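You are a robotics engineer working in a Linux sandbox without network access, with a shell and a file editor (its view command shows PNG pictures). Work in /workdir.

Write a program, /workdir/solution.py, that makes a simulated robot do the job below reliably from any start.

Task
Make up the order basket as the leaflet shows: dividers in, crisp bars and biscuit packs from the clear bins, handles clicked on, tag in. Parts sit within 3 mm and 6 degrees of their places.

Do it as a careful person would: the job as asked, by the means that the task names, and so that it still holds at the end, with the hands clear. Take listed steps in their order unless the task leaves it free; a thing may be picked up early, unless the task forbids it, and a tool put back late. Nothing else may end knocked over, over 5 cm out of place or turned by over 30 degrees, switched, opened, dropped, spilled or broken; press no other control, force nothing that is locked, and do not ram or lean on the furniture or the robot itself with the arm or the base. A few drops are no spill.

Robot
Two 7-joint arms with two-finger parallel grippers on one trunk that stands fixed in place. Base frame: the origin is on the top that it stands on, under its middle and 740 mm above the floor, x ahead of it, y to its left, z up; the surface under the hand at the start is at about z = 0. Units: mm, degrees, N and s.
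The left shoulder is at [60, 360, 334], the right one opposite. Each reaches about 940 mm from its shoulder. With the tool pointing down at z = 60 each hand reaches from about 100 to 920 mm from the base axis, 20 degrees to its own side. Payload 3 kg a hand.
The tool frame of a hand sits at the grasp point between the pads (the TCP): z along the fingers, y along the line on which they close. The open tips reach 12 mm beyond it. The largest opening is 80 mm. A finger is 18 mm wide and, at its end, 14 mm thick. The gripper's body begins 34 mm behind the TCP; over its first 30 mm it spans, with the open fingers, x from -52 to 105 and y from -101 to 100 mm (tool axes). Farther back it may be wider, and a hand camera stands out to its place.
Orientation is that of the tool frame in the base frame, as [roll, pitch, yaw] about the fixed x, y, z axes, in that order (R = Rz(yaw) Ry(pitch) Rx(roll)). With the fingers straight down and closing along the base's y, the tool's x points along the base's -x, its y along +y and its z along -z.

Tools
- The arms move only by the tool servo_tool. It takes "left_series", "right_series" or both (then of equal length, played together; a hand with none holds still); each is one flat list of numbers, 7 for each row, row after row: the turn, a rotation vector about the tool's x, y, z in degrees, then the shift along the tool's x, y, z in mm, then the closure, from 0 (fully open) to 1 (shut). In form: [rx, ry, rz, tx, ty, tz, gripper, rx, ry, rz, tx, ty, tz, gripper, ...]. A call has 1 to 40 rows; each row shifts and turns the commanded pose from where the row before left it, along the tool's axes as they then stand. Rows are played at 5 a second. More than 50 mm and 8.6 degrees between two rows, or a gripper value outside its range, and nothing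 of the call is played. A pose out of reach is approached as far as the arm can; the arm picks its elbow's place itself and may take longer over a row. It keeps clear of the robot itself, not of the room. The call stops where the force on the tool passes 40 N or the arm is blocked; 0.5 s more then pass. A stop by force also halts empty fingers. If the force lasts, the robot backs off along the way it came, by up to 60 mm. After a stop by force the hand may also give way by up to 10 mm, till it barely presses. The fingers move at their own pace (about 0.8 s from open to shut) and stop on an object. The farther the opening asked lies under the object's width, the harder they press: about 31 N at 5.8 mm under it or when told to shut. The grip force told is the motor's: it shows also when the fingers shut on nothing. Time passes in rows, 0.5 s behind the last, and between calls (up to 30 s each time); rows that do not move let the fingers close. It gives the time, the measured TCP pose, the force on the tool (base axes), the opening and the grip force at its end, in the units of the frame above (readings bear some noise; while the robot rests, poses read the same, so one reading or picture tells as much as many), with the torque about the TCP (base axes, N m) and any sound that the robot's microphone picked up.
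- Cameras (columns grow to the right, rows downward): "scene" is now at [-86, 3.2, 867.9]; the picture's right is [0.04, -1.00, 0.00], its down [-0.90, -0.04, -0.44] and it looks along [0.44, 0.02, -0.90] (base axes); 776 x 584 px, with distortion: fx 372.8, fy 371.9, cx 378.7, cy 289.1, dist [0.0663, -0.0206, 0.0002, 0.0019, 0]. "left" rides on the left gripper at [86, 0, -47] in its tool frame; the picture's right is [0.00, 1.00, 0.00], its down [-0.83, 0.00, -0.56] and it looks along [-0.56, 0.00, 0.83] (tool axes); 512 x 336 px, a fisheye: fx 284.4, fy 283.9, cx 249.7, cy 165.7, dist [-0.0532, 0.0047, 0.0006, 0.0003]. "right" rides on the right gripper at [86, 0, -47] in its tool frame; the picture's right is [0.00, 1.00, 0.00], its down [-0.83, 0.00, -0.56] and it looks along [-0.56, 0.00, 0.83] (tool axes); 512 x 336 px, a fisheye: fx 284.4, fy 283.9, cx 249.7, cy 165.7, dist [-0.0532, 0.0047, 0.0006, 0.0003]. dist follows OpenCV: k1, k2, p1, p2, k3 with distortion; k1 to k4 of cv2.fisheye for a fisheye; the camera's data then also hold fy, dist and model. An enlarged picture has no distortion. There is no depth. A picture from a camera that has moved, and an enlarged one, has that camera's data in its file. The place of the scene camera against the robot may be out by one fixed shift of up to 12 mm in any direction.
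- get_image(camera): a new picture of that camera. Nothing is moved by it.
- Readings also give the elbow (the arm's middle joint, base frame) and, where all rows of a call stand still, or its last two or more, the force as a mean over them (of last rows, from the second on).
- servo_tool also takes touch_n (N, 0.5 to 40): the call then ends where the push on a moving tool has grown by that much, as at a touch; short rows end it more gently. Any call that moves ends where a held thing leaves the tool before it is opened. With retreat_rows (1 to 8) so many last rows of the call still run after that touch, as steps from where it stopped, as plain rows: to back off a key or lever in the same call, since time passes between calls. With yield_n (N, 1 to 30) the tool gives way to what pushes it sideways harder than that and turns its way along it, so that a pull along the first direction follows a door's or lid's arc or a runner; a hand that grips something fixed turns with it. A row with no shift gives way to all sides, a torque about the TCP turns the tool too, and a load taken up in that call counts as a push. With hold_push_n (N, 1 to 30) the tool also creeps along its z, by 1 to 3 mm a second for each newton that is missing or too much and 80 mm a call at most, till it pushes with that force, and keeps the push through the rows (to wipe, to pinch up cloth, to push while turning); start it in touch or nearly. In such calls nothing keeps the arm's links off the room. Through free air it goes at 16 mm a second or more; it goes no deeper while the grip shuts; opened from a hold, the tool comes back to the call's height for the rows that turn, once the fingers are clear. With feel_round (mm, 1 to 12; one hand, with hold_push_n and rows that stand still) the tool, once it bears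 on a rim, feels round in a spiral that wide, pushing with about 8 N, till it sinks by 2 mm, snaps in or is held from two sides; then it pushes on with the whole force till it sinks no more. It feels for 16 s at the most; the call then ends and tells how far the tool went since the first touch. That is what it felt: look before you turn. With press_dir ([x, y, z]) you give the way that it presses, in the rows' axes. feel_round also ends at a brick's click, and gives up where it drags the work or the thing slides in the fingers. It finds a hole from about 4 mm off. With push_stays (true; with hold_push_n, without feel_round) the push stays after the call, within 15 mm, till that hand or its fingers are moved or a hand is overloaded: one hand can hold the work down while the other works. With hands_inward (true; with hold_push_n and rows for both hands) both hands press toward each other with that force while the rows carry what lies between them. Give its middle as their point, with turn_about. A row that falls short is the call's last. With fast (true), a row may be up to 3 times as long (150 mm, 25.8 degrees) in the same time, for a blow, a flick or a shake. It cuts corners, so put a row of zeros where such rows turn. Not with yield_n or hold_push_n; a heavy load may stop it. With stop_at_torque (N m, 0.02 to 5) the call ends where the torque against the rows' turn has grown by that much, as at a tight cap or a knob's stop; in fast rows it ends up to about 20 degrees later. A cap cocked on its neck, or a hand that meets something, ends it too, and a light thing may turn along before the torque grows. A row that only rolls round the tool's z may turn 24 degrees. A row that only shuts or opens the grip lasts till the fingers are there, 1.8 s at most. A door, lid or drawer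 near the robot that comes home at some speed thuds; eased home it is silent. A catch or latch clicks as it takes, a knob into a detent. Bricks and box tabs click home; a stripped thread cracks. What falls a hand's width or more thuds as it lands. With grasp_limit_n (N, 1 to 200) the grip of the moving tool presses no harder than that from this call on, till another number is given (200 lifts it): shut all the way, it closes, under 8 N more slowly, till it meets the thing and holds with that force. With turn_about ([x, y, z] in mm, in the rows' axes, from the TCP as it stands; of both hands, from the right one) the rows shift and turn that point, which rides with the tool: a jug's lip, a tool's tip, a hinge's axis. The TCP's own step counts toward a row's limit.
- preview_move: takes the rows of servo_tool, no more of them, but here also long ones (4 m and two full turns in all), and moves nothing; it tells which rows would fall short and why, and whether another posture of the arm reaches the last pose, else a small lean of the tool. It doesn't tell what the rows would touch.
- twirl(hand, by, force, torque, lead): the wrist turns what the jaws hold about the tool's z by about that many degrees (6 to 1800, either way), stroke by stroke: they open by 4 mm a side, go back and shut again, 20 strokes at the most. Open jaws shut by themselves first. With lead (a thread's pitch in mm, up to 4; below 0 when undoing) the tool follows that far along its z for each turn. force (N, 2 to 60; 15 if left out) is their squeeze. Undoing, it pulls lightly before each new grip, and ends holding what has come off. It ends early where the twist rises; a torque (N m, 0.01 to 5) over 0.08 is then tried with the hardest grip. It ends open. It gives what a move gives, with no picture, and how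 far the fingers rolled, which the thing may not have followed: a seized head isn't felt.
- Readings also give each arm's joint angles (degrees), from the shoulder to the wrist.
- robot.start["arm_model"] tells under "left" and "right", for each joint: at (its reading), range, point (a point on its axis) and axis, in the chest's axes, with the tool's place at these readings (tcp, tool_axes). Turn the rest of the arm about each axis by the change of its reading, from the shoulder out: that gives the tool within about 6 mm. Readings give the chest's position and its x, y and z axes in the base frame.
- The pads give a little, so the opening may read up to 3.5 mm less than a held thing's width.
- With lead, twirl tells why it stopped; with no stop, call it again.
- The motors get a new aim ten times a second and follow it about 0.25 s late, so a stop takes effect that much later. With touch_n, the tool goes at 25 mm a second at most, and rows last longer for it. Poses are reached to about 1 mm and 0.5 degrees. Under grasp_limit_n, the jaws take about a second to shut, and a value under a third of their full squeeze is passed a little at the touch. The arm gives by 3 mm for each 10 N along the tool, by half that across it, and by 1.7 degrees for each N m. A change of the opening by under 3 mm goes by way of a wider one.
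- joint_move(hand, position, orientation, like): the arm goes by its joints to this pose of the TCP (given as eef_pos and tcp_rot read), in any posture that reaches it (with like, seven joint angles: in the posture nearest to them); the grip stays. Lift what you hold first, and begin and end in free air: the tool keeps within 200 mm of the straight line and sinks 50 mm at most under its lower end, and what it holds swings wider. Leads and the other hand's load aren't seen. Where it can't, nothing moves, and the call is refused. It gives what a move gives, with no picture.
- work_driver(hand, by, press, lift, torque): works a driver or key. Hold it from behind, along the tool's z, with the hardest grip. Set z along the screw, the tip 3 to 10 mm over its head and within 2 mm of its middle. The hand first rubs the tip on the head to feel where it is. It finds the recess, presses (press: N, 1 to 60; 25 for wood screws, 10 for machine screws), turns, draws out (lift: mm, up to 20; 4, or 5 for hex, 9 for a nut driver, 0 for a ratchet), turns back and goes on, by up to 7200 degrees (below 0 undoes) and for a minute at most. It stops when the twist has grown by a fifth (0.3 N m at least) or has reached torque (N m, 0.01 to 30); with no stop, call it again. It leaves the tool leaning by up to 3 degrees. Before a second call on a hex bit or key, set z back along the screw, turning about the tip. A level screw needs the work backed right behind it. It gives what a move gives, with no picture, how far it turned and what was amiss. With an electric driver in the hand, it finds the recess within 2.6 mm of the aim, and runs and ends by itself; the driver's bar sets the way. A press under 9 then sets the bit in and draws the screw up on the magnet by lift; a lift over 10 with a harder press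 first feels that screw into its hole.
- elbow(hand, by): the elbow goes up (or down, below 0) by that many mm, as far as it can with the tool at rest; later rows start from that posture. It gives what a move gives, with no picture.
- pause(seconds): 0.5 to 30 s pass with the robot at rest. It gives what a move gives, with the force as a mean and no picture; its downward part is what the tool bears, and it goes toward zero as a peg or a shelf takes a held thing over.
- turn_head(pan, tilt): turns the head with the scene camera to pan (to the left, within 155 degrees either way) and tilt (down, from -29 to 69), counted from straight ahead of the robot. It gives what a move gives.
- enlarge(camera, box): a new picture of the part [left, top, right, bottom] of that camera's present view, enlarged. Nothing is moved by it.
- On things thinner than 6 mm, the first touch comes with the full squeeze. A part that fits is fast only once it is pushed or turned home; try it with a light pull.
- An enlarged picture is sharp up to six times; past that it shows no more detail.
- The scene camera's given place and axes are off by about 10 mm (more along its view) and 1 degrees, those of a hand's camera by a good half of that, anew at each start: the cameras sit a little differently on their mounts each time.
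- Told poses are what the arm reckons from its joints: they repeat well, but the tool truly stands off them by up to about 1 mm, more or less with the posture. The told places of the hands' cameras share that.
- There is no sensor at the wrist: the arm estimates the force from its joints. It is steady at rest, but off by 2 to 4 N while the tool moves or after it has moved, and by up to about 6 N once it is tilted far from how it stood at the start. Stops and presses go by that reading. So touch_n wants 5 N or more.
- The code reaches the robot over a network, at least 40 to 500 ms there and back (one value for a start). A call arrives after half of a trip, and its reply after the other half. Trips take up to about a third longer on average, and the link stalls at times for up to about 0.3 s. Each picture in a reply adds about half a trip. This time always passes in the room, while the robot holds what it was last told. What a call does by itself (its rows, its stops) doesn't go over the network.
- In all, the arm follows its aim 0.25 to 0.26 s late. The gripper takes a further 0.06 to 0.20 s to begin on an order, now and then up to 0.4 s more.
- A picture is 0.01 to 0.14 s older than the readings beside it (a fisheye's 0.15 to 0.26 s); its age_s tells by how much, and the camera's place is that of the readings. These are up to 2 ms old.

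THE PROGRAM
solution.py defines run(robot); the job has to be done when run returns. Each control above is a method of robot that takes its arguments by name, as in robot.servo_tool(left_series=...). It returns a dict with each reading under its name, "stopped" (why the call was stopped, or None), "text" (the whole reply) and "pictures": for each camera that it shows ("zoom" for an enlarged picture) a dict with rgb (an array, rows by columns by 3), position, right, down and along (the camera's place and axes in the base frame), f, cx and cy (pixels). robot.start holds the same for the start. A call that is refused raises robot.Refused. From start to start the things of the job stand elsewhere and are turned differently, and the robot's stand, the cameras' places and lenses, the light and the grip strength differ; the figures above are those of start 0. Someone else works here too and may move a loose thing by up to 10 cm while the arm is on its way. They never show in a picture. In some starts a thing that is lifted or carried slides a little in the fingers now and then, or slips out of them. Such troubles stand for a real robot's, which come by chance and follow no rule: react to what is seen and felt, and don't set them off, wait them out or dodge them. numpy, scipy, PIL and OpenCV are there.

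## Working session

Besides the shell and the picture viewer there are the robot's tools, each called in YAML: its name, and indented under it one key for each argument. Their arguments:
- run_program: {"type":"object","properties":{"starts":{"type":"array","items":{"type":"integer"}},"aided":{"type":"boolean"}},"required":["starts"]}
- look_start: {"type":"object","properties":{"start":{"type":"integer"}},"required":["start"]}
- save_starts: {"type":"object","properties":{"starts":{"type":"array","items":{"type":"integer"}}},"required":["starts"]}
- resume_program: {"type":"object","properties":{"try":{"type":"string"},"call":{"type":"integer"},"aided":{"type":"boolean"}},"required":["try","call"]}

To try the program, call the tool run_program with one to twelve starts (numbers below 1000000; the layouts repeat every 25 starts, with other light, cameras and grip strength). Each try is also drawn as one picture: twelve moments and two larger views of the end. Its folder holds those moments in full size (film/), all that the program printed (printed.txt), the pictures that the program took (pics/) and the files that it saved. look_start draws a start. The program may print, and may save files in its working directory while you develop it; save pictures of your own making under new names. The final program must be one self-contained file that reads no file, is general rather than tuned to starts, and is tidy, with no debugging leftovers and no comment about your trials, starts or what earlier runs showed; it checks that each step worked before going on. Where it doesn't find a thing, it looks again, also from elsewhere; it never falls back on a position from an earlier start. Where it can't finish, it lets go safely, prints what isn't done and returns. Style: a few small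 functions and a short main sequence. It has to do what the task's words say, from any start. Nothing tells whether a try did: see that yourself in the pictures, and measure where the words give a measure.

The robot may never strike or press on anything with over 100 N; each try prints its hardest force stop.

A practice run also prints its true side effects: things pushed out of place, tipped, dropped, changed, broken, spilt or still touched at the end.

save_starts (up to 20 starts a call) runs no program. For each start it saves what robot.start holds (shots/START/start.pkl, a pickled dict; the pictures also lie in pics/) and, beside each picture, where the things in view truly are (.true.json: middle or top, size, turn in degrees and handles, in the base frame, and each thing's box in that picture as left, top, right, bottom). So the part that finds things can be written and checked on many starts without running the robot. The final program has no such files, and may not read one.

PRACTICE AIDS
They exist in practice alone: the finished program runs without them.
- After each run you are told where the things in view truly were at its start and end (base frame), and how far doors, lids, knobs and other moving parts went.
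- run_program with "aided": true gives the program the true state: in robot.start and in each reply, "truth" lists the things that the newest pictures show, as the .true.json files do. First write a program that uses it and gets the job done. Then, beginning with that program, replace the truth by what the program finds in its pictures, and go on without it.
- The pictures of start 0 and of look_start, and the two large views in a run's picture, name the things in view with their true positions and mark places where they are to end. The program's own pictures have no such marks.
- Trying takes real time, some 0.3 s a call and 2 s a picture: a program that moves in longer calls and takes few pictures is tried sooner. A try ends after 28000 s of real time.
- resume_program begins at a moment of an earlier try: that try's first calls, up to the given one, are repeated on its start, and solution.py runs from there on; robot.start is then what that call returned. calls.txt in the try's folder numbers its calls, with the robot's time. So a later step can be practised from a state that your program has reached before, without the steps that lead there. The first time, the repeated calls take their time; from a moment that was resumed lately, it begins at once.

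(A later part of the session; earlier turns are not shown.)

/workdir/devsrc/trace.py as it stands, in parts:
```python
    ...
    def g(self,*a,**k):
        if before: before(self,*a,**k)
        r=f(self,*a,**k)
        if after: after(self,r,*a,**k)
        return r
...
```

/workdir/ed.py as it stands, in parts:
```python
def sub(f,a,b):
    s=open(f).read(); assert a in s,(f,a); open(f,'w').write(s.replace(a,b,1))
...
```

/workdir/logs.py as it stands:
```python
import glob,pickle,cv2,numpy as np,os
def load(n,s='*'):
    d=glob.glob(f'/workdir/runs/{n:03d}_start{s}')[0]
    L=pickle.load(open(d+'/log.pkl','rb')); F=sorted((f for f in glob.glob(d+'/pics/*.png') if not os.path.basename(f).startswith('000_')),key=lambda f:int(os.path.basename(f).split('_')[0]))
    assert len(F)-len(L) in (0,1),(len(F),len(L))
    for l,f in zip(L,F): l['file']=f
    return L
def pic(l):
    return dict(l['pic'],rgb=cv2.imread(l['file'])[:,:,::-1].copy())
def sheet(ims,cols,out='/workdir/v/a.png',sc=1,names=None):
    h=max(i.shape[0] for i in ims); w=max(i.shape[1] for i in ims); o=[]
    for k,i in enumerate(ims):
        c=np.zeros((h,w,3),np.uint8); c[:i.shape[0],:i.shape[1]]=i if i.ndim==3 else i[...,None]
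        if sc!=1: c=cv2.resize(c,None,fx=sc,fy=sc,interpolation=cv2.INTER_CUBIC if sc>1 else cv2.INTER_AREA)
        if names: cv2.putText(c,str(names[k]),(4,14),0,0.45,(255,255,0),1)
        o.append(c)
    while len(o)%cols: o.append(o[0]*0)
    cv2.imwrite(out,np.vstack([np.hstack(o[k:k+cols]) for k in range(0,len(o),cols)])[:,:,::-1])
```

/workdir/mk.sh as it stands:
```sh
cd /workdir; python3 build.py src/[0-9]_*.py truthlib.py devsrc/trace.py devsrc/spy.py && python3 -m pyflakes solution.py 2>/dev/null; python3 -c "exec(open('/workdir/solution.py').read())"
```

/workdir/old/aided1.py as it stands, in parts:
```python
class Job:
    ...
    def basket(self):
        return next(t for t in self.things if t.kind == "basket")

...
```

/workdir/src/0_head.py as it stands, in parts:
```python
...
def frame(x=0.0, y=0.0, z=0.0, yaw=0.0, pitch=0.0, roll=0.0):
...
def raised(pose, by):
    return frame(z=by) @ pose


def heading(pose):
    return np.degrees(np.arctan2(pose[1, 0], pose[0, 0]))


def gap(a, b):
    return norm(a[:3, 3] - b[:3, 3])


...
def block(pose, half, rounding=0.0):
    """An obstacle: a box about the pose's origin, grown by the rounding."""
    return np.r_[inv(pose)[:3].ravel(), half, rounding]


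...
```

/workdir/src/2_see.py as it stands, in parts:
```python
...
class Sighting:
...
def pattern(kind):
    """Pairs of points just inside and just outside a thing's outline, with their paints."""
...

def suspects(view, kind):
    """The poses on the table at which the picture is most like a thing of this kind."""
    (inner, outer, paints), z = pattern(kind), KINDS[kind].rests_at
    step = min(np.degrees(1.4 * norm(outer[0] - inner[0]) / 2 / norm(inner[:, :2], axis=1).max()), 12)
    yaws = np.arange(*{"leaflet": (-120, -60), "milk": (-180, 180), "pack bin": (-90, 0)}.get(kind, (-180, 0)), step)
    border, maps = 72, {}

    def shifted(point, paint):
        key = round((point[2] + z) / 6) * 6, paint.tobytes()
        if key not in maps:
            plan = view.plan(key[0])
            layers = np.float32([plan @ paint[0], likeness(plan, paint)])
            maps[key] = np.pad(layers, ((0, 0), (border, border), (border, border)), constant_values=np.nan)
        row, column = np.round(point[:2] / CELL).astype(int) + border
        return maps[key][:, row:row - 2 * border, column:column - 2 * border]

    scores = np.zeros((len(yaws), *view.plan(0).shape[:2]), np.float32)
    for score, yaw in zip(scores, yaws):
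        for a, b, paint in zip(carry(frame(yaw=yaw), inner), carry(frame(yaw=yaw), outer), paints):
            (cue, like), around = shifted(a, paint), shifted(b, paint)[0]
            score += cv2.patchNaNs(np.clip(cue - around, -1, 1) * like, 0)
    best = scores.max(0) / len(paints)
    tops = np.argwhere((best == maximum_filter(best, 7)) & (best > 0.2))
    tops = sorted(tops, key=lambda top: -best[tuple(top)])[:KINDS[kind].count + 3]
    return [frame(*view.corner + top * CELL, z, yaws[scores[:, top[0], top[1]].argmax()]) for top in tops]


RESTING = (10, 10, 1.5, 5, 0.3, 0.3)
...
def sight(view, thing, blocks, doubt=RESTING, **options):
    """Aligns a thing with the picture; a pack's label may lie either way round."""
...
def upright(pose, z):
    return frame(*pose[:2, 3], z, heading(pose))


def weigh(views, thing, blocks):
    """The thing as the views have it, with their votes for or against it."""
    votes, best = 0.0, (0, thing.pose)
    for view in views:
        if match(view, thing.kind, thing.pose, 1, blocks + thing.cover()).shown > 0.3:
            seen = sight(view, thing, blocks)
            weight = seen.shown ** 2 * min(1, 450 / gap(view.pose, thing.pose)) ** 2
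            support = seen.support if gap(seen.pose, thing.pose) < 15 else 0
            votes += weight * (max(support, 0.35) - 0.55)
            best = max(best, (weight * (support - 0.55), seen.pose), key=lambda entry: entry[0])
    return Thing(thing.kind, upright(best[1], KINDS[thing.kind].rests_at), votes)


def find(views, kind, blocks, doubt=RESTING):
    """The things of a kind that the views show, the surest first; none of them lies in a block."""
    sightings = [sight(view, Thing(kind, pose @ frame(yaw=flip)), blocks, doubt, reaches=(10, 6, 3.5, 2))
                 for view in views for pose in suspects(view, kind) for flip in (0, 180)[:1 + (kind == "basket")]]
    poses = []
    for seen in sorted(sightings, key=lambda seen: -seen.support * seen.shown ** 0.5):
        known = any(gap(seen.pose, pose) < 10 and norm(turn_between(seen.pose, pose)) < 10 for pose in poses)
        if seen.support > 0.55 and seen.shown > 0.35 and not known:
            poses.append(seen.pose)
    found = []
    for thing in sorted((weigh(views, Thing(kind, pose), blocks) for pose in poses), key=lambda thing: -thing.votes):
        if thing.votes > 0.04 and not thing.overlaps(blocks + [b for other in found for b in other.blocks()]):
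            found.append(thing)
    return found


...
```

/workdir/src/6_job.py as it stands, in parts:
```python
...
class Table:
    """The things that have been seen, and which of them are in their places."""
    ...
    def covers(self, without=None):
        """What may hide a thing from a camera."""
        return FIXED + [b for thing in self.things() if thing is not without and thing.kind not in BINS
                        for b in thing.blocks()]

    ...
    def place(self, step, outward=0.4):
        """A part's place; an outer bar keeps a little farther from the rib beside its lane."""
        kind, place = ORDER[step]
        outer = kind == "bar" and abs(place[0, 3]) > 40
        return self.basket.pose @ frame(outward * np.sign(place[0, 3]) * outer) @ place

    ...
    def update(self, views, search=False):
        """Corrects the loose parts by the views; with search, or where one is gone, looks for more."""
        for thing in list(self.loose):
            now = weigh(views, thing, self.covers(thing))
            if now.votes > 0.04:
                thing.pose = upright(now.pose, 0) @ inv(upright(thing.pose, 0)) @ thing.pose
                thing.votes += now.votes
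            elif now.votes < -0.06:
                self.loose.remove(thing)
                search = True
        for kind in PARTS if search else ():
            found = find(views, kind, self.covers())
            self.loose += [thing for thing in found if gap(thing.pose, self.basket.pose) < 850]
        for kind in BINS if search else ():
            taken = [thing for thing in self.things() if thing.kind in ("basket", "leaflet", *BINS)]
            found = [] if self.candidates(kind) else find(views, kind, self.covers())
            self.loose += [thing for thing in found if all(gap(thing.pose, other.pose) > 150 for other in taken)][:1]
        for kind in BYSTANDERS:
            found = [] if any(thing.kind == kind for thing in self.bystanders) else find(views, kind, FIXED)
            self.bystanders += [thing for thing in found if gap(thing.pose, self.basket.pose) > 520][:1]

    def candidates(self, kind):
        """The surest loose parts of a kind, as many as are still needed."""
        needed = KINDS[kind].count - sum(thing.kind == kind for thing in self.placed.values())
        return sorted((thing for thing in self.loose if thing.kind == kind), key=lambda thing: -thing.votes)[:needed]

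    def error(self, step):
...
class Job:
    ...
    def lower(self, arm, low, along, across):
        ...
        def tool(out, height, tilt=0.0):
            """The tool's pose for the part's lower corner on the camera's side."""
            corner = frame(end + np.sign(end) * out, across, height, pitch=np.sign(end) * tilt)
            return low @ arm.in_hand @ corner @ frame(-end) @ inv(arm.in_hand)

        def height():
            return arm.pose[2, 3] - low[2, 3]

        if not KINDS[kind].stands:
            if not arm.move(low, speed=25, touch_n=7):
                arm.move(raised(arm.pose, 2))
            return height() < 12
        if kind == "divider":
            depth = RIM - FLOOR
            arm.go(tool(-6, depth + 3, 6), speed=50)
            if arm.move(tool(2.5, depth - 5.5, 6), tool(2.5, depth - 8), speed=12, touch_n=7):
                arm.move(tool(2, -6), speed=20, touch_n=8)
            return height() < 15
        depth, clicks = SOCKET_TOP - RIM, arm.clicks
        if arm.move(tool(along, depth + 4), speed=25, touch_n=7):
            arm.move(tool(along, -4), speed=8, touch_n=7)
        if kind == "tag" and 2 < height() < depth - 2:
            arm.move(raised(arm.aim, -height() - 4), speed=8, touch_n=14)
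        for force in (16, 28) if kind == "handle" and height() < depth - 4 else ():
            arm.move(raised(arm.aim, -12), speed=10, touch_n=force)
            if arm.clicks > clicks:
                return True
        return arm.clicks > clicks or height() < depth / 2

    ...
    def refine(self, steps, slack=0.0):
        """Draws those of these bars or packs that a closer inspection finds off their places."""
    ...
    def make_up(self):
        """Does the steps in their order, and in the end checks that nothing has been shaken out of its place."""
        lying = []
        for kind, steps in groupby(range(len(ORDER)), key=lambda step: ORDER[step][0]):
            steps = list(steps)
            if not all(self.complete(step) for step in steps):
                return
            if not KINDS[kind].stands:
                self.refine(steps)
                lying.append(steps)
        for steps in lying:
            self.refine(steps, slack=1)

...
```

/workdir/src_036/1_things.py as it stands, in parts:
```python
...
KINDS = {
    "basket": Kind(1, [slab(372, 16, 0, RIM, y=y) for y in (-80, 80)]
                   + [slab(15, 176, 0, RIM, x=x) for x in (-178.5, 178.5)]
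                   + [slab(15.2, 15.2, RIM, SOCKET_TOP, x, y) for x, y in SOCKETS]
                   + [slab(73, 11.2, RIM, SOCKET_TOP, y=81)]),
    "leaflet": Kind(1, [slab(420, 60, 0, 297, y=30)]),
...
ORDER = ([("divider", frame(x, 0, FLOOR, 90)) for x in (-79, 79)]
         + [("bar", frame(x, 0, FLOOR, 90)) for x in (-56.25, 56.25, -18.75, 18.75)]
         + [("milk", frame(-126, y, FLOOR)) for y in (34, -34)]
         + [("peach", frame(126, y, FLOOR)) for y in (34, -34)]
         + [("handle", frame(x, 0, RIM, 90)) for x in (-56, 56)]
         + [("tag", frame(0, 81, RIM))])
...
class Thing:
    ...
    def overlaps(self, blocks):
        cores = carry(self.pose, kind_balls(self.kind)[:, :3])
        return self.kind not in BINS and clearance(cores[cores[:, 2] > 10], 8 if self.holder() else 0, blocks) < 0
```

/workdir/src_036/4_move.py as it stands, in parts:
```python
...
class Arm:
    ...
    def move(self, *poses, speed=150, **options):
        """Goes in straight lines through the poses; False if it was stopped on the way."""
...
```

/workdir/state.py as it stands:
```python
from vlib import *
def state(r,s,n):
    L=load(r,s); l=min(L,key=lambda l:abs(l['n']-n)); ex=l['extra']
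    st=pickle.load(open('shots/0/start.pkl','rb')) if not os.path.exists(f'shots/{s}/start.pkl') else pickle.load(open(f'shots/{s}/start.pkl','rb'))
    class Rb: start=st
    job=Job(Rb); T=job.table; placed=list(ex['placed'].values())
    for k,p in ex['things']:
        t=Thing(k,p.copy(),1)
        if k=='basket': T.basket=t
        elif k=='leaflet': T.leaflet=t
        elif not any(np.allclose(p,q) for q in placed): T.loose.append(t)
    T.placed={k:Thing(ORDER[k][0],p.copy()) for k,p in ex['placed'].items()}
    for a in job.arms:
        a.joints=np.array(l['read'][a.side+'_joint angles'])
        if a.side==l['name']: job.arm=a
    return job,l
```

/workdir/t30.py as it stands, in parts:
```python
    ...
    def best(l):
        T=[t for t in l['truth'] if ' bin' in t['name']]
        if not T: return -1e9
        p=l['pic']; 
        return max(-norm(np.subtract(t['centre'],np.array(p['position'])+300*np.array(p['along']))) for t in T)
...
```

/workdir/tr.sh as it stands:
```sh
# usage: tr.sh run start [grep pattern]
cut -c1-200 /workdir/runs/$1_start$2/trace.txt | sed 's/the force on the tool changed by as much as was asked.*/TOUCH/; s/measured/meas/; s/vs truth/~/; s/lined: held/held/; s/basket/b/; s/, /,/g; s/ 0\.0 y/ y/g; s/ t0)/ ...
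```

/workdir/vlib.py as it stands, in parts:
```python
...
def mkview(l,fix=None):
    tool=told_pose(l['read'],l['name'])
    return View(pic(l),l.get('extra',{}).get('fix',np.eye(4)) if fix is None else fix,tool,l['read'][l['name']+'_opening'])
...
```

View /workdir/v/a.png

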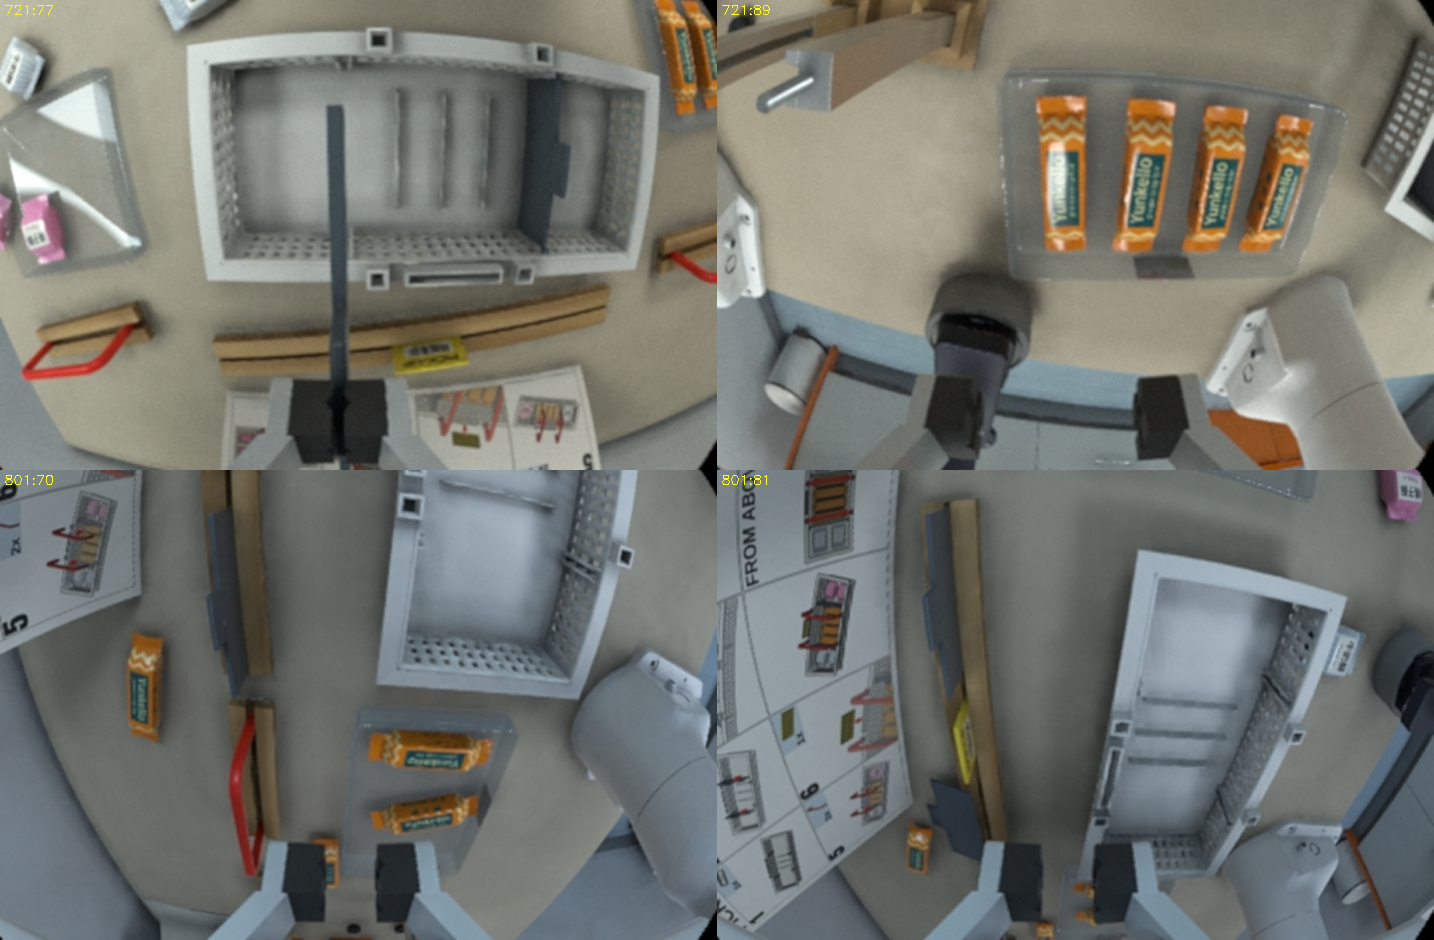

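```bash
cd /workdir && for s in 1101 1105 1115 1118 1120; do echo == $s; n=$(grep -n "PICK tag" runs/043_start$s/trace.txt | tail -1 | cut -d: -f1); tail -n +$n runs/043_start$s/trace.txt | egrep 'inspected|drawn|lowered|Step' | cut -c1-130 | sed 's/, /,/g'; done; grep -h -B3 -A6 "Step 11" runs/043_start1118/trace.txt | cut -c1-170 | head -5; grep -c drawn runs/043_*/trace.txt | cut -d_ -f2 | tr '\n' ' '
```

```text
== 1101
[498 t=1104]   lowered True (0,0) [0.6,0.1,-0.3] [0.9,0.6,-0.6]
[512 t=1125]   inspected 2 [[0.6,-1.6,0.1],[1.0,-1.3,-1.4]] true(0.9 -1.2 y-1)
[512 t=1125]   inspected 3 [[1.4,0.7,1.1],[0.6,-0.1,2.1],[1.4,0.1,0.4]] true(1.0 0.2 y1)
[512 t=1125]   inspected 4 [[-0.3,-0.9,0.6],[-0.1,-0.9,0.4],[-0.1,-1.8,0.6]] true(-0.4 -1.7 y0)
[512 t=1125]   inspected 5 [[-0.5,-1.9,1.5],[0.2,-1.9,2.0],[-0.3,-2.1,2.3]] true(-0.7 -1.2 y1)
[522 t=1142]   inspected 6 [[-0.8,0.3,-0.4],[-0.0,0.6,0.7]] true(0.2 2.4 y0)
[522 t=1142]   inspected 7 [[-1.0,0.6,-1.7],[-0.1,0.7,-0.3]] true(-0.2 1.4 y-2)
[529 t=1156]   inspected 8 [[-0.7,-0.1,0.7],[-0.6,-0.2,-1.0]] true(-0.8 -1.4 y-1)
[529 t=1156]   inspected 9 [[1.1,0.0,0.4],[1.1,0.8,-1.0]] true(0.9 -0.4 y-1)
Step score OK 1.9 mm 2 deg | d:1.3/0.5 b:1.2/1.1/1.9/1.5 m:1.3/0.2 p:1.3/1.1 h:0.3/0.1 t:0.8
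== 1105
[539 t=1294]   lowered True (0,0) [0.3,0.3,0.1] [-0.3,0.2,0.9]
[553 t=1316]   inspected 2 [[0.5,0.3,-1.4],[-0.8,-1.6,-0.3],[-0.1,0.2,-0.6]] true(-1.0 0.7 y0)
[553 t=1316]   inspected 3 [[0.6,2.0,-0.3],[0.6,1.0,-1.2],[1.3,0.7,-0.1]] true(1.0 1.3 y0)
[553 t=1316]   inspected 4 [[0.8,0.6,-0.1],[0.4,-0.7,0.2],[0.4,-0.3,-0.2]] true(-0.3 0.2 y0)
[553 t=1316]   inspected 5 [[1.1,2.0,-0.2],[0.5,1.4,-0.6],[0.5,1.4,-0.2]] true(0.3 2.8 y0)
[559 t=1329]   inspected 6 [[0.3,0.2,-2.6],[-0.5,-0.5,-1.2]] true(-0.6 -1.2 y-1)
[559 t=1329]   inspected 7 [[0.1,1.4,0.5],[-0.7,0.6,0.3]] true(-0.4 0.8 y1)
[567 t=1344]   inspected 8 [[1.1,-0.4,-1.2],[0.1,-0.7,-1.0]] true(-0.6 -0.8 y-1)
[567 t=1344]   inspected 9 [[-0.3,0.1,0.9],[-1.2,-0.2,0.2]] true(-1.4 0.2 y1)
Step score OK 2.7 mm 1 deg | d:1.1/0.3 b:1.2/1.5/0.4/2.7 m:1.1/1.1 p:1.1/1.4 h:0.1/0.1 t:0.3
== 1115
[467 t=1157]   lowered True (0,0) [-0.1,-0.2,-0.2] [2.1,-1.7,-1.0]
[480 t=1176]   inspected 2 [[-0.6,-0.9,-0.7],[-0.2,-1.6,2.7],[-0.3,-2.1,0.7]] true(-1.0 -1.3 y1)
[480 t=1176]   inspected 3 [[0.7,-0.8,1.9],[2.6,-1.3,-0.4],[1.3,-0.4,-0.0]] true(1.0 0.3 y1)
[480 t=1176]   inspected 4 [[0.4,2.2,2.3],[1.1,0.2,0.7],[0.4,0.5,0.8]] true(0.7 1.3 y1)
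[480 t=1176]   inspected 5 [[0.4,-1.4,0.0],[1.3,-1.9,-0.2],[0.1,-1.4,-0.3]] true(0.3 -1.2 y1)
[484 t=1182]   inspected 6 [[1.2,-1.1,-3.4],[1.6,0.3,-1.4]] true(0.4 -0.2 y-2)
[484 t=1182]   inspected 7 [[-0.8,-0.4,-0.9],[-0.4,0.3,1.0]] true(-0.4 -0.2 y1)
[488 t=1189]   inspected 8 [[0.3,-0.4,0.2],[0.2,-0.6,0.0]] true(0.4 0.2 y0)
[488 t=1189]   inspected 9 [[0.5,1.4,1.5],[-0.8,2.6,1.5]] true(-0.4 3.2 y2)
Step score OK 2.5 mm 2 deg | d:1.0/0.8 b:1.6/0.6/1.4/1.2 m:0.4/0.6 p:0.7/2.5 h:0.1/0.5 t:1.1
== 1118
[496 t=1099]   lowered True (0,0) [0.7,-0.3,0.1] [0.1,0.3,2.8]
[512 t=1122]   inspected 2 [[1.4,-0.9,-0.8],[0.1,-0.1,-0.1],[0.1,-0.6,-1.3],[0.3,-0.6,0.2]] true(0.0 -0.2 y0)
[512 t=1122]   inspected 3 [[1.9,1.3,3.0],[-0.0,-0.4,1.5],[0.5,1.3,1.1]] true(-1.0 0.2 y1)
[512 t=1122]   inspected 4 [[1.7,-1.0,0.0],[1.4,0.2,0.2],[0.6,-1.0,-0.4],[0.8,-0.3,0.5],[1.1,-0.0,0.2]] true(1.0 -0.
[512 t=1122]   inspected 5 [[1.3,-0.1,0.0],[1.4,1.2,-1.2],[0.3,-0.7,-0.5],[0.4,-0.6,-0.9],[0.6,0.8,-0.7]] true(0.0 -
[520 t=1137]   inspected 6 [[1.1,2.6,-0.8],[-0.9,0.2,0.1],[-0.3,0.7,0.0]] true(0.0 1.0 y-1)
[520 t=1137]   inspected 7 [[3.1,-0.3,1.4],[0.8,-1.7,-1.6],[1.5,-1.7,-0.9]] true(1.0 -1.0 y-1)
[524 t=1146]   inspected 8 [[0.2,-1.6,0.6],[-1.3,-0.6,-0.9]] true(-1.0 -2.0 y-1)
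[524 t=1146]   inspected 9 [[1.5,0.9,0.9],[0.1,0.8,-1.1]] true(1.0 0.0 y-0)
Step score OK 2.1 mm 2 deg | d:0.9/0.1 b:0.3/0.9/1.3/0.3 m:0.9/1.6 p:2.1/1.1 h:0.1/0.1 t:1.0
== 1120
[472 t=1036]   lowered True (0,0) [0.7,0.0,-0.1] [0.0,-0.8,1.7]
[486 t=1057]   inspected 2 [[1.2,-0.1,-1.8],[0.7,-0.9,-0.1]] true(1.0 -0.2 y0)
[486 t=1057]   inspected 3 [[-0.2,-1.7,-0.2],[0.5,-0.6,1.5]] true(0.0 -0.8 y0)
[486 t=1057]   inspected 4 [[-0.8,0.5,-1.2],[-1.1,-0.7,-0.7],[-1.2,0.3,-2.2]] true(-1.0 0.2 y-1)
[486 t=1057]   inspected 5 [[0.5,-0.0,-0.2],[0.1,-1.1,0.3],[0.2,-0.7,-0.2]] true(0.0 -0.2 y-1)
[492 t=1069]   inspected 6 [[0.3,0.9,1.0],[-0.1,0.1,1.4]] true(0.0 1.0 y0)
[492 t=1069]   inspected 7 [[0.7,1.4,0.2],[0.2,0.7,-0.8]] true(0.0 1.0 y0)
[500 t=1086]   inspected 8 [[0.4,-1.0,0.1],[-0.5,-0.9,0.8]] true(-1.0 -2.0 y-1)
[500 t=1086]   inspected 9 [[1.3,-0.8,0.0],[0.1,-1.2,0.5]] true(0.0 -1.0 y0)
Step score OK 2.2 mm 1 deg | d:0.0/0.0 b:1.0/0.8/1.0/0.2 m:1.0/1.0 p:2.2/1.0 h:0.0/0.0 t:0.0
[440 t=1014]   lined: held 0.49/0.98/0.90 (0.5 0.1 -0.0 y-0.2 t0) slid [0.0, -0.0, -1.0] pitch 0.0 basket 0.67/0.74/0.65 (1.1 0.5 0.0 y-0.2 t0) fall 0 tilt 0 cam 180/-1
   [442 servo_tool t=1017] {'stopped': 'stopped in row 6 (right hand): TOUCH'}
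[442 t=1017]   lowered False (-4.2, 0) [4.2, -0.0, 11.6] [2.3, 0.8, 1.5]
Step 11: the handle does not go in
[446 t=1022]   lined: held 0.49/0.98/0.90 (0.7 0.2 -1.0 y-0.2 t0) slid [0.0, -0.0, -1.0] pitch 0.0 basket 0.88/0.72/0.63 (0.7 1.2 0.0 y-0.1 t0) fall 0 tilt 0 cam 180/-1
start1101/trace.txt:12 start1103/trace.txt:8 start1105/trace.txt:17 start1107/trace.txt:13 start1109/trace.txt:10 start1111/trace.txt:12 start1113/trace.txt:0 start1115/trace.txt:13 start1118/trace.txt:13 start1120/trace.txt:12 start1122/trace.txt:11 start1124/trace.txt:15 
```

```bash
cd /workdir && sh tr.sh 043 1118 'handle|lowered|Step' | cut -c1-150 | tail -32;  sh tr.sh 043 1105 'inspected [2-5]' | cut -c1-150; grep errors runs/043_start1105/trace.txt runs/043_start1115/trace.txt | cut -c1-600
```

```text
[57 t=127]   lowered True (0,0) [-1.5,0.8,-0.1] [1.2,0.0,0.8]
[81 t=169]   lowered True (0,0) [-2.2,0.1,-0.2] [1.2,0.6,1.0]
[397 t=957] PICK handle [465.3,-47.7] right cost 2.6 [16.0,87.0] 15 10 (0,0,0)
[414 t=984]   lowered False (0,0) [0.3,0.3,9.6] [0.3,0.4,1.4]
[418 t=989]   lowered False (0,0) [-0.0,0.6,8.4] [0.3,0.1,1.5]
[422 t=994]   lowered False (2.2,0) [-1.6,-0.4,9.1] [1.1,1.3,0.4]
[426 t=998]   lowered False (-2.2,0) [1.3,-0.2,9.4] [-1.2,0.1,1.6]
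[430 t=1003]   lowered False (0,2) [0.2,-2.2,8.4] [0.7,1.2,2.4]
[434 t=1008]   lowered False (0,-2) [-0.1,1.1,8.5] [-0.2,0.8,-0.3]
[438 t=1013]   lowered False (4.2,0) [-3.8,1.4,11.9] [1.8,-0.2,2.9]
[442 t=1017]   lowered False (-4.2,0) [4.2,-0.0,11.6] [2.3,0.8,1.5]
Step 11: the handle does not go in
[451 t=1030]   lowered True (0,0) [-0.3,0.2,-0.2] [0.0,1.1,2.2]
[456 t=1035]   meas handle True 0.92/0.93/0.85 [0.0,0.0,0.0] yaw -0.0 ~ (0.2 -1.3 y-0.3) b 0.95/0.72/0.58 (1.3 -0.1 y-0.3)
[456 t=1035] PICK handle [445.4,-778.8] right cost 2.0 [16.0,87.0] 0 10 (0,0,0)
[475 t=1065]   lowered True (0,0) [0.0,-0.4,-0.3] [1.2,2.1,0.1]
[480 t=1071]   meas handle True 0.92/0.94/0.92 [0.0,0.0,0.0] yaw -0.0 ~ (-0.5 -1.3 y-0.4) b 0.69/0.84/0.81 (1.3 -0.2 y-0.4)
[496 t=1099]   lowered True (0,0) [0.7,-0.3,0.1] [0.1,0.3,2.8]
Step score OK 2.1 mm 2 deg | d:0.9/0.1 b:0.3/0.9/1.3/0.3 m:0.9/1.6 p:2.1/1.1 h:0.1/0.1 t:1.0
[263 t=717]   inspected 2 [[-0.1,0.3,-1.4],[-0.6,-0.7,0.8]] true(0.0 -0.2 y0)
[263 t=717]   inspected 3 [[-1.6,-0.2,-3.9],[-2.1,-0.8,-2.0]] true(-1.0 -0.8 y-1)
[263 t=717]   inspected 4 [[-1.8,-0.4,0.8],[-1.4,-0.2,1.4]] true(-1.3 -0.8 y1)
[263 t=717]   inspected 5 [[0.4,1.4,-0.7],[0.7,0.9,-0.2]] true(0.3 1.8 y0)
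[288 t=770]   inspected 2 [[-0.3,0.6,0.4],[-0.1,-0.3,0.7]] true(0.0 -0.2 y0)
[288 t=770]   inspected 3 [[1.1,1.0,1.7],[0.8,1.0,-0.6]] true(1.0 0.3 y0)
[288 t=770]   inspected 4 [[1.6,-1.1,0.3],[1.9,-1.8,-0.0]] true(1.7 -1.7 y0)
[288 t=770]   inspected 5 [[0.4,1.8,-2.1],[0.3,1.6,-0.4]] true(0.3 1.8 y0)
[304 t=802]   inspected 2 [[-0.2,-0.6,-1.0],[-0.2,-0.4,1.0]] true(0.0 -0.2 y0)
[304 t=802]   inspected 3 [[1.5,1.0,-1.0],[0.8,1.0,-0.9]] true(1.0 0.3 y0)
[304 t=802]   inspected 4 [[0.2,-0.5,-0.1],[0.5,-0.9,0.0]] true(0.7 -0.7 y0)
[304 t=802]   inspected 5 [[0.5,2.0,0.8],[0.4,1.3,-0.4]] true(0.3 1.8 y0)
[553 t=1316]   inspected 2 [[0.5,0.3,-1.4],[-0.8,-1.6,-0.3],[-0.1,0.2,-0.6]] true(-1.0 0.7 y0)
[553 t=1316]   inspected 3 [[0.6,2.0,-0.3],[0.6,1.0,-1.2],[1.3,0.7,-0.1]] true(1.0 1.3 y0)
[553 t=1316]   inspected 4 [[0.8,0.6,-0.1],[0.4,-0.7,0.2],[0.4,-0.3,-0.2]] true(-0.3 0.2 y0)
[553 t=1316]   inspected 5 [[1.1,2.0,-0.2],[0.5,1.4,-0.6],[0.5,1.4,-0.2]] true(0.3 2.8 y0)
runs/043_start1105/trace.txt:errors {'divider': [[-0.2, -1.0, 0.0, -0.1], [0.3, -0.0, 0.0, -0.1]], 'bar': [[-0.9, 0.7, 0.0, -0.1], [0.9, 1.2, 0.0, -0.1], [-0.3, 0.2, 0.0, -0.1], [0.3, 2.7, 0.0, -0.1]], 'milk': [[-0.5, -1.0, 0.0, -1.1], [-0.5, 1.0, 0.0, 0.9]], 'peach': [[-0.5, -1.0, 0.0, -1.1], [-1.4, -0.0, 0.0, 0.9]], 'handle': [[0.1, -0.0, 0.0, -0.1], [-0.1, -0.0, 0.0, -0.1]], 'tag': [[-0.3, 0.0, 0.0, -0.1]]}
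runs/043_start1115/trace.txt:errors {'divider': [[-0.4, -0.9, 0.0, -0.2], [0.8, 0.1, 0.0, -0.2]], 'bar': [[-1.1, -1.2, 0.0, 0.8], [0.5, 0.3, 0.0, 0.8], [0.4, 1.3, 0.0, 0.8], [-0.0, -1.2, 0.0, 0.8]], 'milk': [[0.4, -0.0, 0.0, -2.2], [-0.6, -0.1, 0.0, 0.8]], 'peach': [[0.5, -0.5, 0.0, -0.2], [-0.6, 2.4, 0.0, 1.8]], 'handle': [[-0.1, 0.1, 0.0, -0.2], [0.5, 0.1, 0.0, -0.2]], 'tag': [[0.8, 0.7, 0.0, -0.2]]}
```

```bash
cd /workdir && for d in runs/03[1-7]_start* runs/04[03]_start*; do awk -v d=$d '/PICK/{k=$4} /lowered/{ if(k=="handle"){ line=$0; sub(/.*lowered /,"",line); if(line~/False/||p){print d, line}; p=(line~/False/)} }' $d/trace.txt; done | sed 's/runs.//; s/, /,/g' | cut -c1-90 | head -60; sed -n 405,416p runs/043_start1118/calls.txt; sh tr.sh 043 1118 | grep -A12 "PICK handle .465" | cut -c1-150
```

```text
031_start505 False (0,0) [-0.0,-0.4,8.9] [1.4,0.7,1.3]
031_start505 True (0,0) [-0.5,0.1,0.0] [-1.4,0.9,2.7]
031_start517 False (0,0) [-0.2,-0.2,8.6] [0.6,-5.0,0.4]
031_start517 False (0,0) [0.8,0.6,12.0] [0.1,-2.5,0.1]
031_start517 False (2.2,0) [-1.8,-0.4,8.6] [0.0,-4.5,-1.2]
031_start517 False (-2.2,0) [1.8,0.2,11.9] [0.2,-1.7,-0.9]
031_start517 False (0,2) [-0.3,-1.9,11.9] [-0.4,-4.1,0.6]
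031_start517 False (0,-2) [0.7,2.2,12.1] [-0.5,-2.7,1.0]
031_start517 True (4.2,0) [-3.7,-0.3,0.0] [-0.4,-4.2,-0.6]
032_start607 False (0,0) [-0.0,0.0,11.8] [0.0,1.8,1.1]
032_start607 False (0,0) [0.7,-0.6,11.1] [1.5,1.2,0.5]
032_start607 False (2.2,0) [-1.8,-0.0,10.0] [3.6,0.2,0.0]
032_start607 True (-2.2,0) [1.2,-0.0,-0.2] [0.8,1.1,0.2]
032_start619 False (0,0) [0.7,-0.3,20.8] [-0.3,-2.5,0.5]
032_start619 False (0,0) [0.3,0.3,19.8] [0.1,-1.0,0.5]
032_start619 False (2.2,0) [-1.6,-0.3,21.2] [0.1,-0.9,1.1]
032_start619 False (-2.2,0) [2.3,0.0,9.2] [-0.3,-0.4,2.9]
032_start619 True (0,2) [-0.0,2.3,4.0] [0.0,-2.2,-0.9]
032_start619 False (0,0) [0.4,0.1,16.2] [-0.1,-2.2,2.4]
032_start619 False (0,0) [-0.3,-0.2,17.0] [0.0,-2.4,1.2]
032_start619 False (2.2,0) [2.8,-0.0,11.0] [-1.3,-2.7,1.5]
032_start619 True (-2.2,0) [-2.2,-0.6,-0.8] [-0.3,-1.5,0.4]
033_start715 False (0,0) [0.2,0.3,9.2] [-1.1,-1.6,2.3]
033_start715 True (0,0) [0.3,-0.5,0.1] [-2.6,-2.0,0.7]
033_start715 False (0,0) [-0.1,0.2,9.9] [-1.5,-2.6,0.0]
033_start715 False (0,0) [0.2,-0.6,9.2] [-2.6,-1.9,1.0]
033_start715 False (2.2,0) [1.9,0.8,12.2] [-2.3,-1.2,2.5]
033_start715 True (-2.2,0) [-1.9,-0.1,0.2] [-2.6,-2.0,0.6]
033_start717 False (0,0) [-0.3,0.2,8.9] [1.7,-1.7,2.1]
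033_start717 True (0,0) [1.0,-0.4,-0.2] [1.0,-2.4,0.4]
033_start724 False (0,0) [-0.5,-0.2,9.3] [-1.9,1.4,0.3]
033_start724 True (0,0) [0.2,-0.2,0.4] [-1.1,2.9,1.7]
033_start738 False (0,0) [0.1,-0.2,9.0] [3.6,-0.9,0.5]
033_start738 False (0,0) [0.3,0.2,9.3] [2.5,-2.0,1.8]
033_start738 True (2.2,0) [-2.0,0.1,2.5] [2.3,-0.4,2.3]
036_start809 False (0,0) [-0.2,-0.0,8.2] [1.3,2.2,-1.4]
036_start809 False (0,0) [0.6,-0.1,11.1] [1.2,2.0,1.1]
036_start809 True (2.2,0) [-1.9,0.3,0.2] [2.1,2.1,-0.9]
036_start813 False (0,0) [-0.0,-0.4,9.3] [-1.9,-0.1,0.7]
036_start813 False (0,0) [0.1,0.2,9.5] [-1.3,-0.3,0.7]
036_start813 True (2.2,0) [-1.0,0.1,0.4] [-0.3,-0.9,0.6]
036_start819 False (0,0) [0.3,-0.4,9.2] [2.6,-1.3,1.1]
036_start819 False (0,0) [-0.2,-0.2,8.5] [0.7,-0.1,0.1]
036_start819 False (2.2,0) [2.5,0.3,9.7] [0.4,0.3,-0.4]
036_start819 True (-2.2,0) [-1.7,-0.2,0.2] [0.3,1.6,1.4]
037_start902 False (0,0) [1.2,-0.5,11.8] [1.5,0.2,3.3]
037_start902 False (0,0) [-1.4,0.3,9.4] [0.2,-1.5,2.3]
037_start902 False (2.2,0) [-0.5,-0.8,12.0] [1.0,-1.5,3.5]
037_start902 False (-2.2,0) [1.9,-0.1,11.8] [-0.6,-0.2,2.3]
037_start902 False (0,2) [0.1,2.3,12.1] [-0.9,-1.2,3.5]
037_start902 False (0,-2) [0.4,-2.3,12.1] [-1.3,-1.9,3.0]
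037_start902 False (4.2,0) [-3.8,0.2,9.5] [-0.3,1.5,3.6]
037_start902 False (-4.2,0) [3.5,0.1,11.9] [-0.5,-0.6,2.9]
037_start902 True (0,0) [0.8,-0.3,0.2] [0.3,-0.8,2.5]
037_start917 False (0,0) [0.1,0.2,9.1] [0.2,0.1,-0.6]
037_start917 True (0,0) [0.2,-0.5,-0.3] [-2.9,-0.7,2.9]
037_start921 False (0,0) [0.1,0.1,8.5] [-0.3,3.6,-0.6]
037_start921 True (0,0) [0.2,0.1,0.0] [-2.5,2.7,1.1]
040_start1003 False (0,0) [0.1,-0.0,8.7] [1.1,-0.1,0.0]
040_start1003 True (0,0) [0.3,-0.0,-0.1] [1.2,-0.4,2.0]
405 971.2 s servo_tool
406 972.6 s servo_tool
407 973.8 s servo_tool
408 975.6 s servo_tool
409 978.5 s joint_move
410 978.6 s get_image
411 980.1 s servo_tool
412 980.2 s get_image
413 981.6 s servo_tool
414 983.7 s servo_tool
415 985.1 s servo_tool
416 985.3 s get_image
[397 t=957] PICK handle [465.3,-47.7] right cost 2.6 [16.0,87.0] 15 10 (0,0,0)
[402 t=965]   seen (0.5 -0.8 y-0.3)
[408 t=976]   picked 9.3 9.3
[410 t=978]   held 0.49/0.98/0.90 (0.8 -0.5 y-0.1 t1) slid [0.0,-0.0,-1.0] pitch 0.0 b 0.88/0.73/0.67 (0.9 0.2 y-0.1) fall 0 tilt 0 cam 180/-1
[412 t=980]   held 0.49/0.98/0.90 (0.8 -0.1 -1.0 y-0.1 t1) slid [0.0,-0.0,-1.0] pitch 0.0 b 0.67/0.74/0.70 (0.9 0.6 y-0.1) fall 0 tilt 0 cam 180/-1
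[414 t=984]   lowered False (0,0) [0.3,0.3,9.6] [0.3,0.4,1.4]
[416 t=985]   held 0.49/0.98/0.90 (0.4 -1.1 y-0.1) slid [0.0,-0.0,-1.0] pitch 0.0 b 0.67/0.74/0.67 (1.3 0.5 y-0.1) fall 0 tilt 0 cam 180/-1
[418 t=989]   lowered False (0,0) [-0.0,0.6,8.4] [0.3,0.1,1.5]
[420 t=990]   held 0.49/0.98/0.90 (0.4 -0.7 -0.0 y-0.1) slid [0.0,-0.0,-1.0] pitch 0.0 b 0.68/0.71/0.62 (1.5 0.3 y-0.1) fall 0 tilt 0 cam 180/-1
[422 t=994]   lowered False (2.2,0) [-1.6,-0.4,9.1] [1.1,1.3,0.4]
[424 t=995]   held 0.49/0.98/0.90 (-0.4 -0.5 -1.0 y-0.1) slid [0.0,-0.0,-1.0] pitch 0.0 b 0.68/0.74/0.64 (0.7 0.2 y-0.1) fall 0 tilt 0 cam 180/-1
[426 t=998]   lowered False (-2.2,0) [1.3,-0.2,9.4] [-1.2,0.1,1.6]
[428 t=1000]   held 0.49/0.98/0.90 (0.7 -0.3 -0.0 y-0.1) slid [0.0,-0.0,-1.0] pitch 0.0 b 0.68/0.76/0.68 (1.0 0.0 y-0.1) fall 0 tilt 0 cam 180/-1
```

```bash
cd /workdir && for d in runs/03[1-7]_start* runs/04[03]_start*; do c=$(grep -c "found within reach" $d/trace.txt); [ $c -gt 0 ] && echo "$d $c $(grep 'Step score' $d/trace.txt| cut -c12-16)"; done | sed 's/runs.//' | tr '\n' ';'; cat ed.py; cat vlib.py | head -30; cp -r src src_043
cat > e80.py <<'EOF'
from ed import *
sub(S,'''def suspects(view, kind):
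    """The poses on the table at which the picture is most like a thing of this kind."""
    (inner, outer, paints), z = pattern(kind), KINDS[kind].rests_at
''','''def suspects(view, kind, z):
    """The poses at this height at which the picture is most like a thing of this kind."""
    inner, outer, paints = pattern(kind)
''')
sub(S,"    return Thing(thing.kind, upright(best[1], KINDS[thing.kind].rests_at), votes)","    return Thing(thing.kind, best[1], votes)")
sub(S,'''def find(views, kind, blocks, doubt=RESTING):
    """The things of a kind that the views show, the surest first; none of them lies in a block."""
    sightings = [sight(view, Thing(kind, pose @ frame(yaw=flip)), blocks, doubt, reaches=(10, 6, 3.5, 2))
                 for view in views for pose in suspects(view, kind) for flip in (0, 180)[:1 + (kind == "basket")]]
''','''def find(views, kind, blocks, doubt=RESTING, above=0.0):
    """The things of a kind that the views show at or above the table, the surest first; none lies in a block."""
    z, flips = KINDS[kind].rests_at + above, (0, 180) if kind == "basket" else (0,)
    sightings = [sight(view, Thing(kind, pose @ frame(yaw=flip)), blocks, doubt, reaches=(10, 6, 3.5, 2))
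                 for view in views for pose in suspects(view, kind, z) for flip in flips]
''')
sub(S,'''        if thing.votes > 0.04 and not thing.overlaps(''','''        thing.pose = upright(thing.pose, z)
        if thing.votes > 0.04 and not thing.overlaps(''')
sub(J,'''            self.loose += [thing for thing in found if gap(thing.pose, self.basket.pose) < 850]
''','''            self.loose += [thing for thing in found if gap(thing.pose, self.basket.pose) < 850]
            if self.placed and not KINDS[kind].stands and self.needed(kind) and not self.candidates(kind):
                on_the_contents = find(views, kind, self.covers(), above=31)
                self.loose += [thing for thing in on_the_contents if gap(thing.pose, self.basket.pose) < 160]
''')
sub(J,'''    def candidates(self, kind):
        """The surest loose parts of a kind, as many as are still needed."""
        needed = KINDS[kind].count - sum(thing.kind == kind for thing in self.placed.values())
        return sorted((thing for thing in self.loose if thing.kind == kind), key=lambda thing: -thing.votes)[:needed]
''','''    def needed(self, kind):
        return KINDS[kind].count - sum(thing.kind == kind for thing in self.placed.values())

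    def candidates(self, kind):
        """The surest loose parts of a kind, as many as are still needed."""
        alike = [thing for thing in self.loose if thing.kind == kind]
        return sorted(alike, key=lambda thing: -thing.votes)[:self.needed(kind)]
''')
sub(J,'''        for force in (16, 28) if kind == "handle" and height() < depth - 4 else ():
            arm.move(raised(arm.aim, -12), speed=10, touch_n=force)
            if arm.clicks > clicks:
                return True
''','''        for force, entered in ((16, 1.8), (28, 4)) if kind == "handle" else ():
            if height() < depth - entered:
                arm.move(raised(arm.aim, -12), speed=10, touch_n=force)
                if arm.clicks > clicks:
                    return True
''')
sub(J,'''        """Does the steps in their order, and in the end checks that nothing has been shaken out of its place."""
''','''        """Does the steps in their order; before the handles and in the end it checks that nothing has shifted."""
''')
sub(J,'''            if not KINDS[kind].stands:
                self.refine(steps)
                lying.append(steps)
        for steps in lying:
            self.refine(steps, slack=1)
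''','''            for earlier in lying if kind in ("peach", "tag") else ():
                self.refine(earlier, slack=0.8)
            if not KINDS[kind].stands:
                self.refine(steps)
                lying.append(steps)
''')
EOF
python3 e80.py; sh mk.sh
```

```text
031_start500 1 OK 2.;031_start501 1 OK 1.;031_start517 1 OK 1.;032_start601 1 OK 2.;032_start613 12 BAD 4;033_start701 2 OK 2.;033_start738 3 OK 1.;036_start801 11 BAD 3;036_start820 1 OK 1.;036_start821 1 OK 2.;037_start921 1 OK 1.;040_start1016 1 OK 2.;043_start1109 10 BAD 3;043_start1113 10 BAD 4;def sub(f,a,b):
    s=open(f).read(); assert a in s,(f,a); open(f,'w').write(s.replace(a,b,1))
def cut(f,a,b,new):
    s=open(f).read(); i=s.index(a); j=s.index(b,i) if b else len(s); open(f,'w').write(s[:i]+new+s[j:])
H,T,S,A,M,P,J=['/workdir/src/'+x+'.py' for x in('0_head','1_things','2_see','3_arm','4_move','5_plan','6_job')]
import pickle,sys,time,os
from logs import *
for f in ('src/0_head.py','src/1_things.py','src/2_see.py','src/3_arm.py','src/4_move.py','src/5_plan.py','src/6_job.py','truthlib.py'): exec(compile(open('/workdir/'+f).read(),f,'exec'))
np.set_printoptions(precision=2,suppress=True,linewidth=170)
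def fingers(tool,opening):
    return [block(tool@frame(0,s*(opening/2+8),0),(11,9,13),1) for s in(-1,1)]+[block(tool@frame(0,s*(opening/2+20),-22),(11,14,16),1) for s in(-1,1)]+[block(tool@frame(0,0,-60),(21,105,26),1)]
def mkview(l,fix=None):
    tool=told_pose(l['read'],l['name'])
    return View(pic(l),l.get('extra',{}).get('fix',np.eye(4)) if fix is None else fix,tool,l['read'][l['name']+'_opening'])
def draw(view,im,kind,pose,col=(0,255,0),sc=1,s=None):
    seen=inv(view.pose)@pose; P=contour(kind,inv(seen)[:3,3])[0]
    for p in view.pixels(seen,P): cv2.circle(im,tuple(np.round((p+.5)*sc*16-8).astype(int).tolist()),8,col,-1,cv2.LINE_AA,4)
    if s:
        for p in s.matches[2]: cv2.circle(im,tuple(np.round((p+.5)*sc*16-8).astype(int).tolist()),8,(255,0,255),-1,cv2.LINE_AA,4)
def err(a,b,sym=180):
    e=inv(b)@a; return np.r_[e[:3,3],(heading(e)+sym/2)%sym-sym/2]
def truths(l): return [t for t in map(true_thing,l['truth']) if t]
def shotlog(s,c):
    import json
    st=pickle.load(open(f'/workdir/shots/{s}/start.pkl','rb'))
    return dict(name=c,tag='start',read=st,pic={k:v for k,v in st['pictures'][c].items() if k!='rgb'},file=f'/workdir/shots/{s}/pics/000_{c}.png',truth=json.load(open(f'/workdir/shots/{s}/pics/000_{c}.true.json'))['things'])
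def holder(kind,pose): return [block(pose@frame(z=2),(100,22,10))] if kind in KINDS and KINDS[kind].stands and pose[2,3]<20 else []
def zof(kind): return 8 if kind in KINDS and KINDS[kind].stands else 2 if kind in('bar',)+PACKS else 0
```

```bash
cd /workdir && cat > t80.py <<'EOF'
from state import *
import time
def tab(l):
    ex=l['extra']; T=Table(); placed=list(ex['placed'].values())
    for k,p in ex['things']:
        t=Thing(k,p.copy(),1)
        if k=='basket': T.basket=t
        elif k=='leaflet': T.leaflet=t
        elif not any(np.allclose(p,q) for q in placed): T.loose.append(t)
    T.placed={k:Thing(ORDER[k][0],p.copy()) for k,p in ex['placed'].items()}
    return T
if sys.argv[1]=='a':
    L=load(43,1109)
    for a,b in ((363,402),(403,451),(452,497)):
        ls=[l for l in L if a<=l['n']<=b]; T=tab(ls[-1]); V=[mkview(l) for l in ls]
        for kind in ('peach','milk','bar'):
            t=time.time(); F=find(V,kind,T.covers(),above=31)
            print(len(V),kind,[(f.pose[:3,3].round(1).tolist(),round(heading(f.pose)),round(f.votes,2)) for f in F if gap(f.pose,T.basket.pose)<160],'%.1fs'%(time.time()-t))
else:
    n=0;g={}
    for s in (1101,1103,1105,1107,1111,1115):
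        L=load(43,s); ls=[l for l in L if len(l['extra']['placed'])==10 and 'views_of' in l['tag'] or len(l['extra']['placed'])==10 and 'view_of' in l['tag']][:4]
        for l in ls:
            T=tab(l); V=[mkview(l)]; n+=1
            for kind in ('peach','milk','bar'):
                F=[f for f in find(V,kind,T.covers(),above=31) if gap(f.pose,T.basket.pose)<160]
                if F: g.setdefault(kind,[]).append([round(f.votes,2) for f in F])
    print(n,g)
EOF
(OMP_NUM_THREADS=1 python3 t80.py a > /tmp/a.txt 2>&1 &) ; OMP_NUM_THREADS=1 python3 t80.py b; sleep 20; cat /tmp/a.txt
```

```text
20 {'peach': [[np.float64(0.29)], [np.float64(0.36), np.float64(0.18)], [np.float64(0.31), np.float64(0.2)], [np.float64(0.3), np.float64(0.2)], [np.float64(0.27), np.float64(0.19)], [np.float64(0.26), np.float64(0.16)], [np.float64(0.2), np.float64(0.19)], [np.float64(0.25), np.float64(0.15)], [np.float64(0.34)], [np.float64(0.18)], [np.float64(0.32)], [np.float64(0.32), np.float64(0.2)], [np.float64(0.37), np.float64(0.3)], [np.float64(0.31), np.float64(0.3)], [np.float64(0.32), np.float64(0.32)], [np.float64(0.32), np.float64(0.27)], [np.float64(0.29), np.float64(0.18)], [np.float64(0.3), np.float64(0.24)], [np.float64(0.33), np.float64(0.23)], [np.float64(0.35), np.float64(0.17)]], 'milk': [[np.float64(0.06)], [np.float64(0.12), np.float64(0.04)], [np.float64(0.11)], [np.float64(0.11)], [np.float64(0.09), np.float64(0.08)], [np.float64(0.11), np.float64(0.09)]], 'bar': [[np.float64(0.12)], [np.float64(0.06)], [np.float64(0.07)], [np.float64(0.12), np.float64(0.1)], [np.float64(0.11), np.float64(0.11)], [np.float64(0.05)]]}
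14 peach [] 3.7s
14 milk [] 4.3s
14 bar [] 2.3s
14 peach [] 3.0s
14 milk [] 6.2s
14 bar [] 2.6s
13 peach [] 2.8s
13 milk [] 4.7s
13 bar [] 2.7s
```

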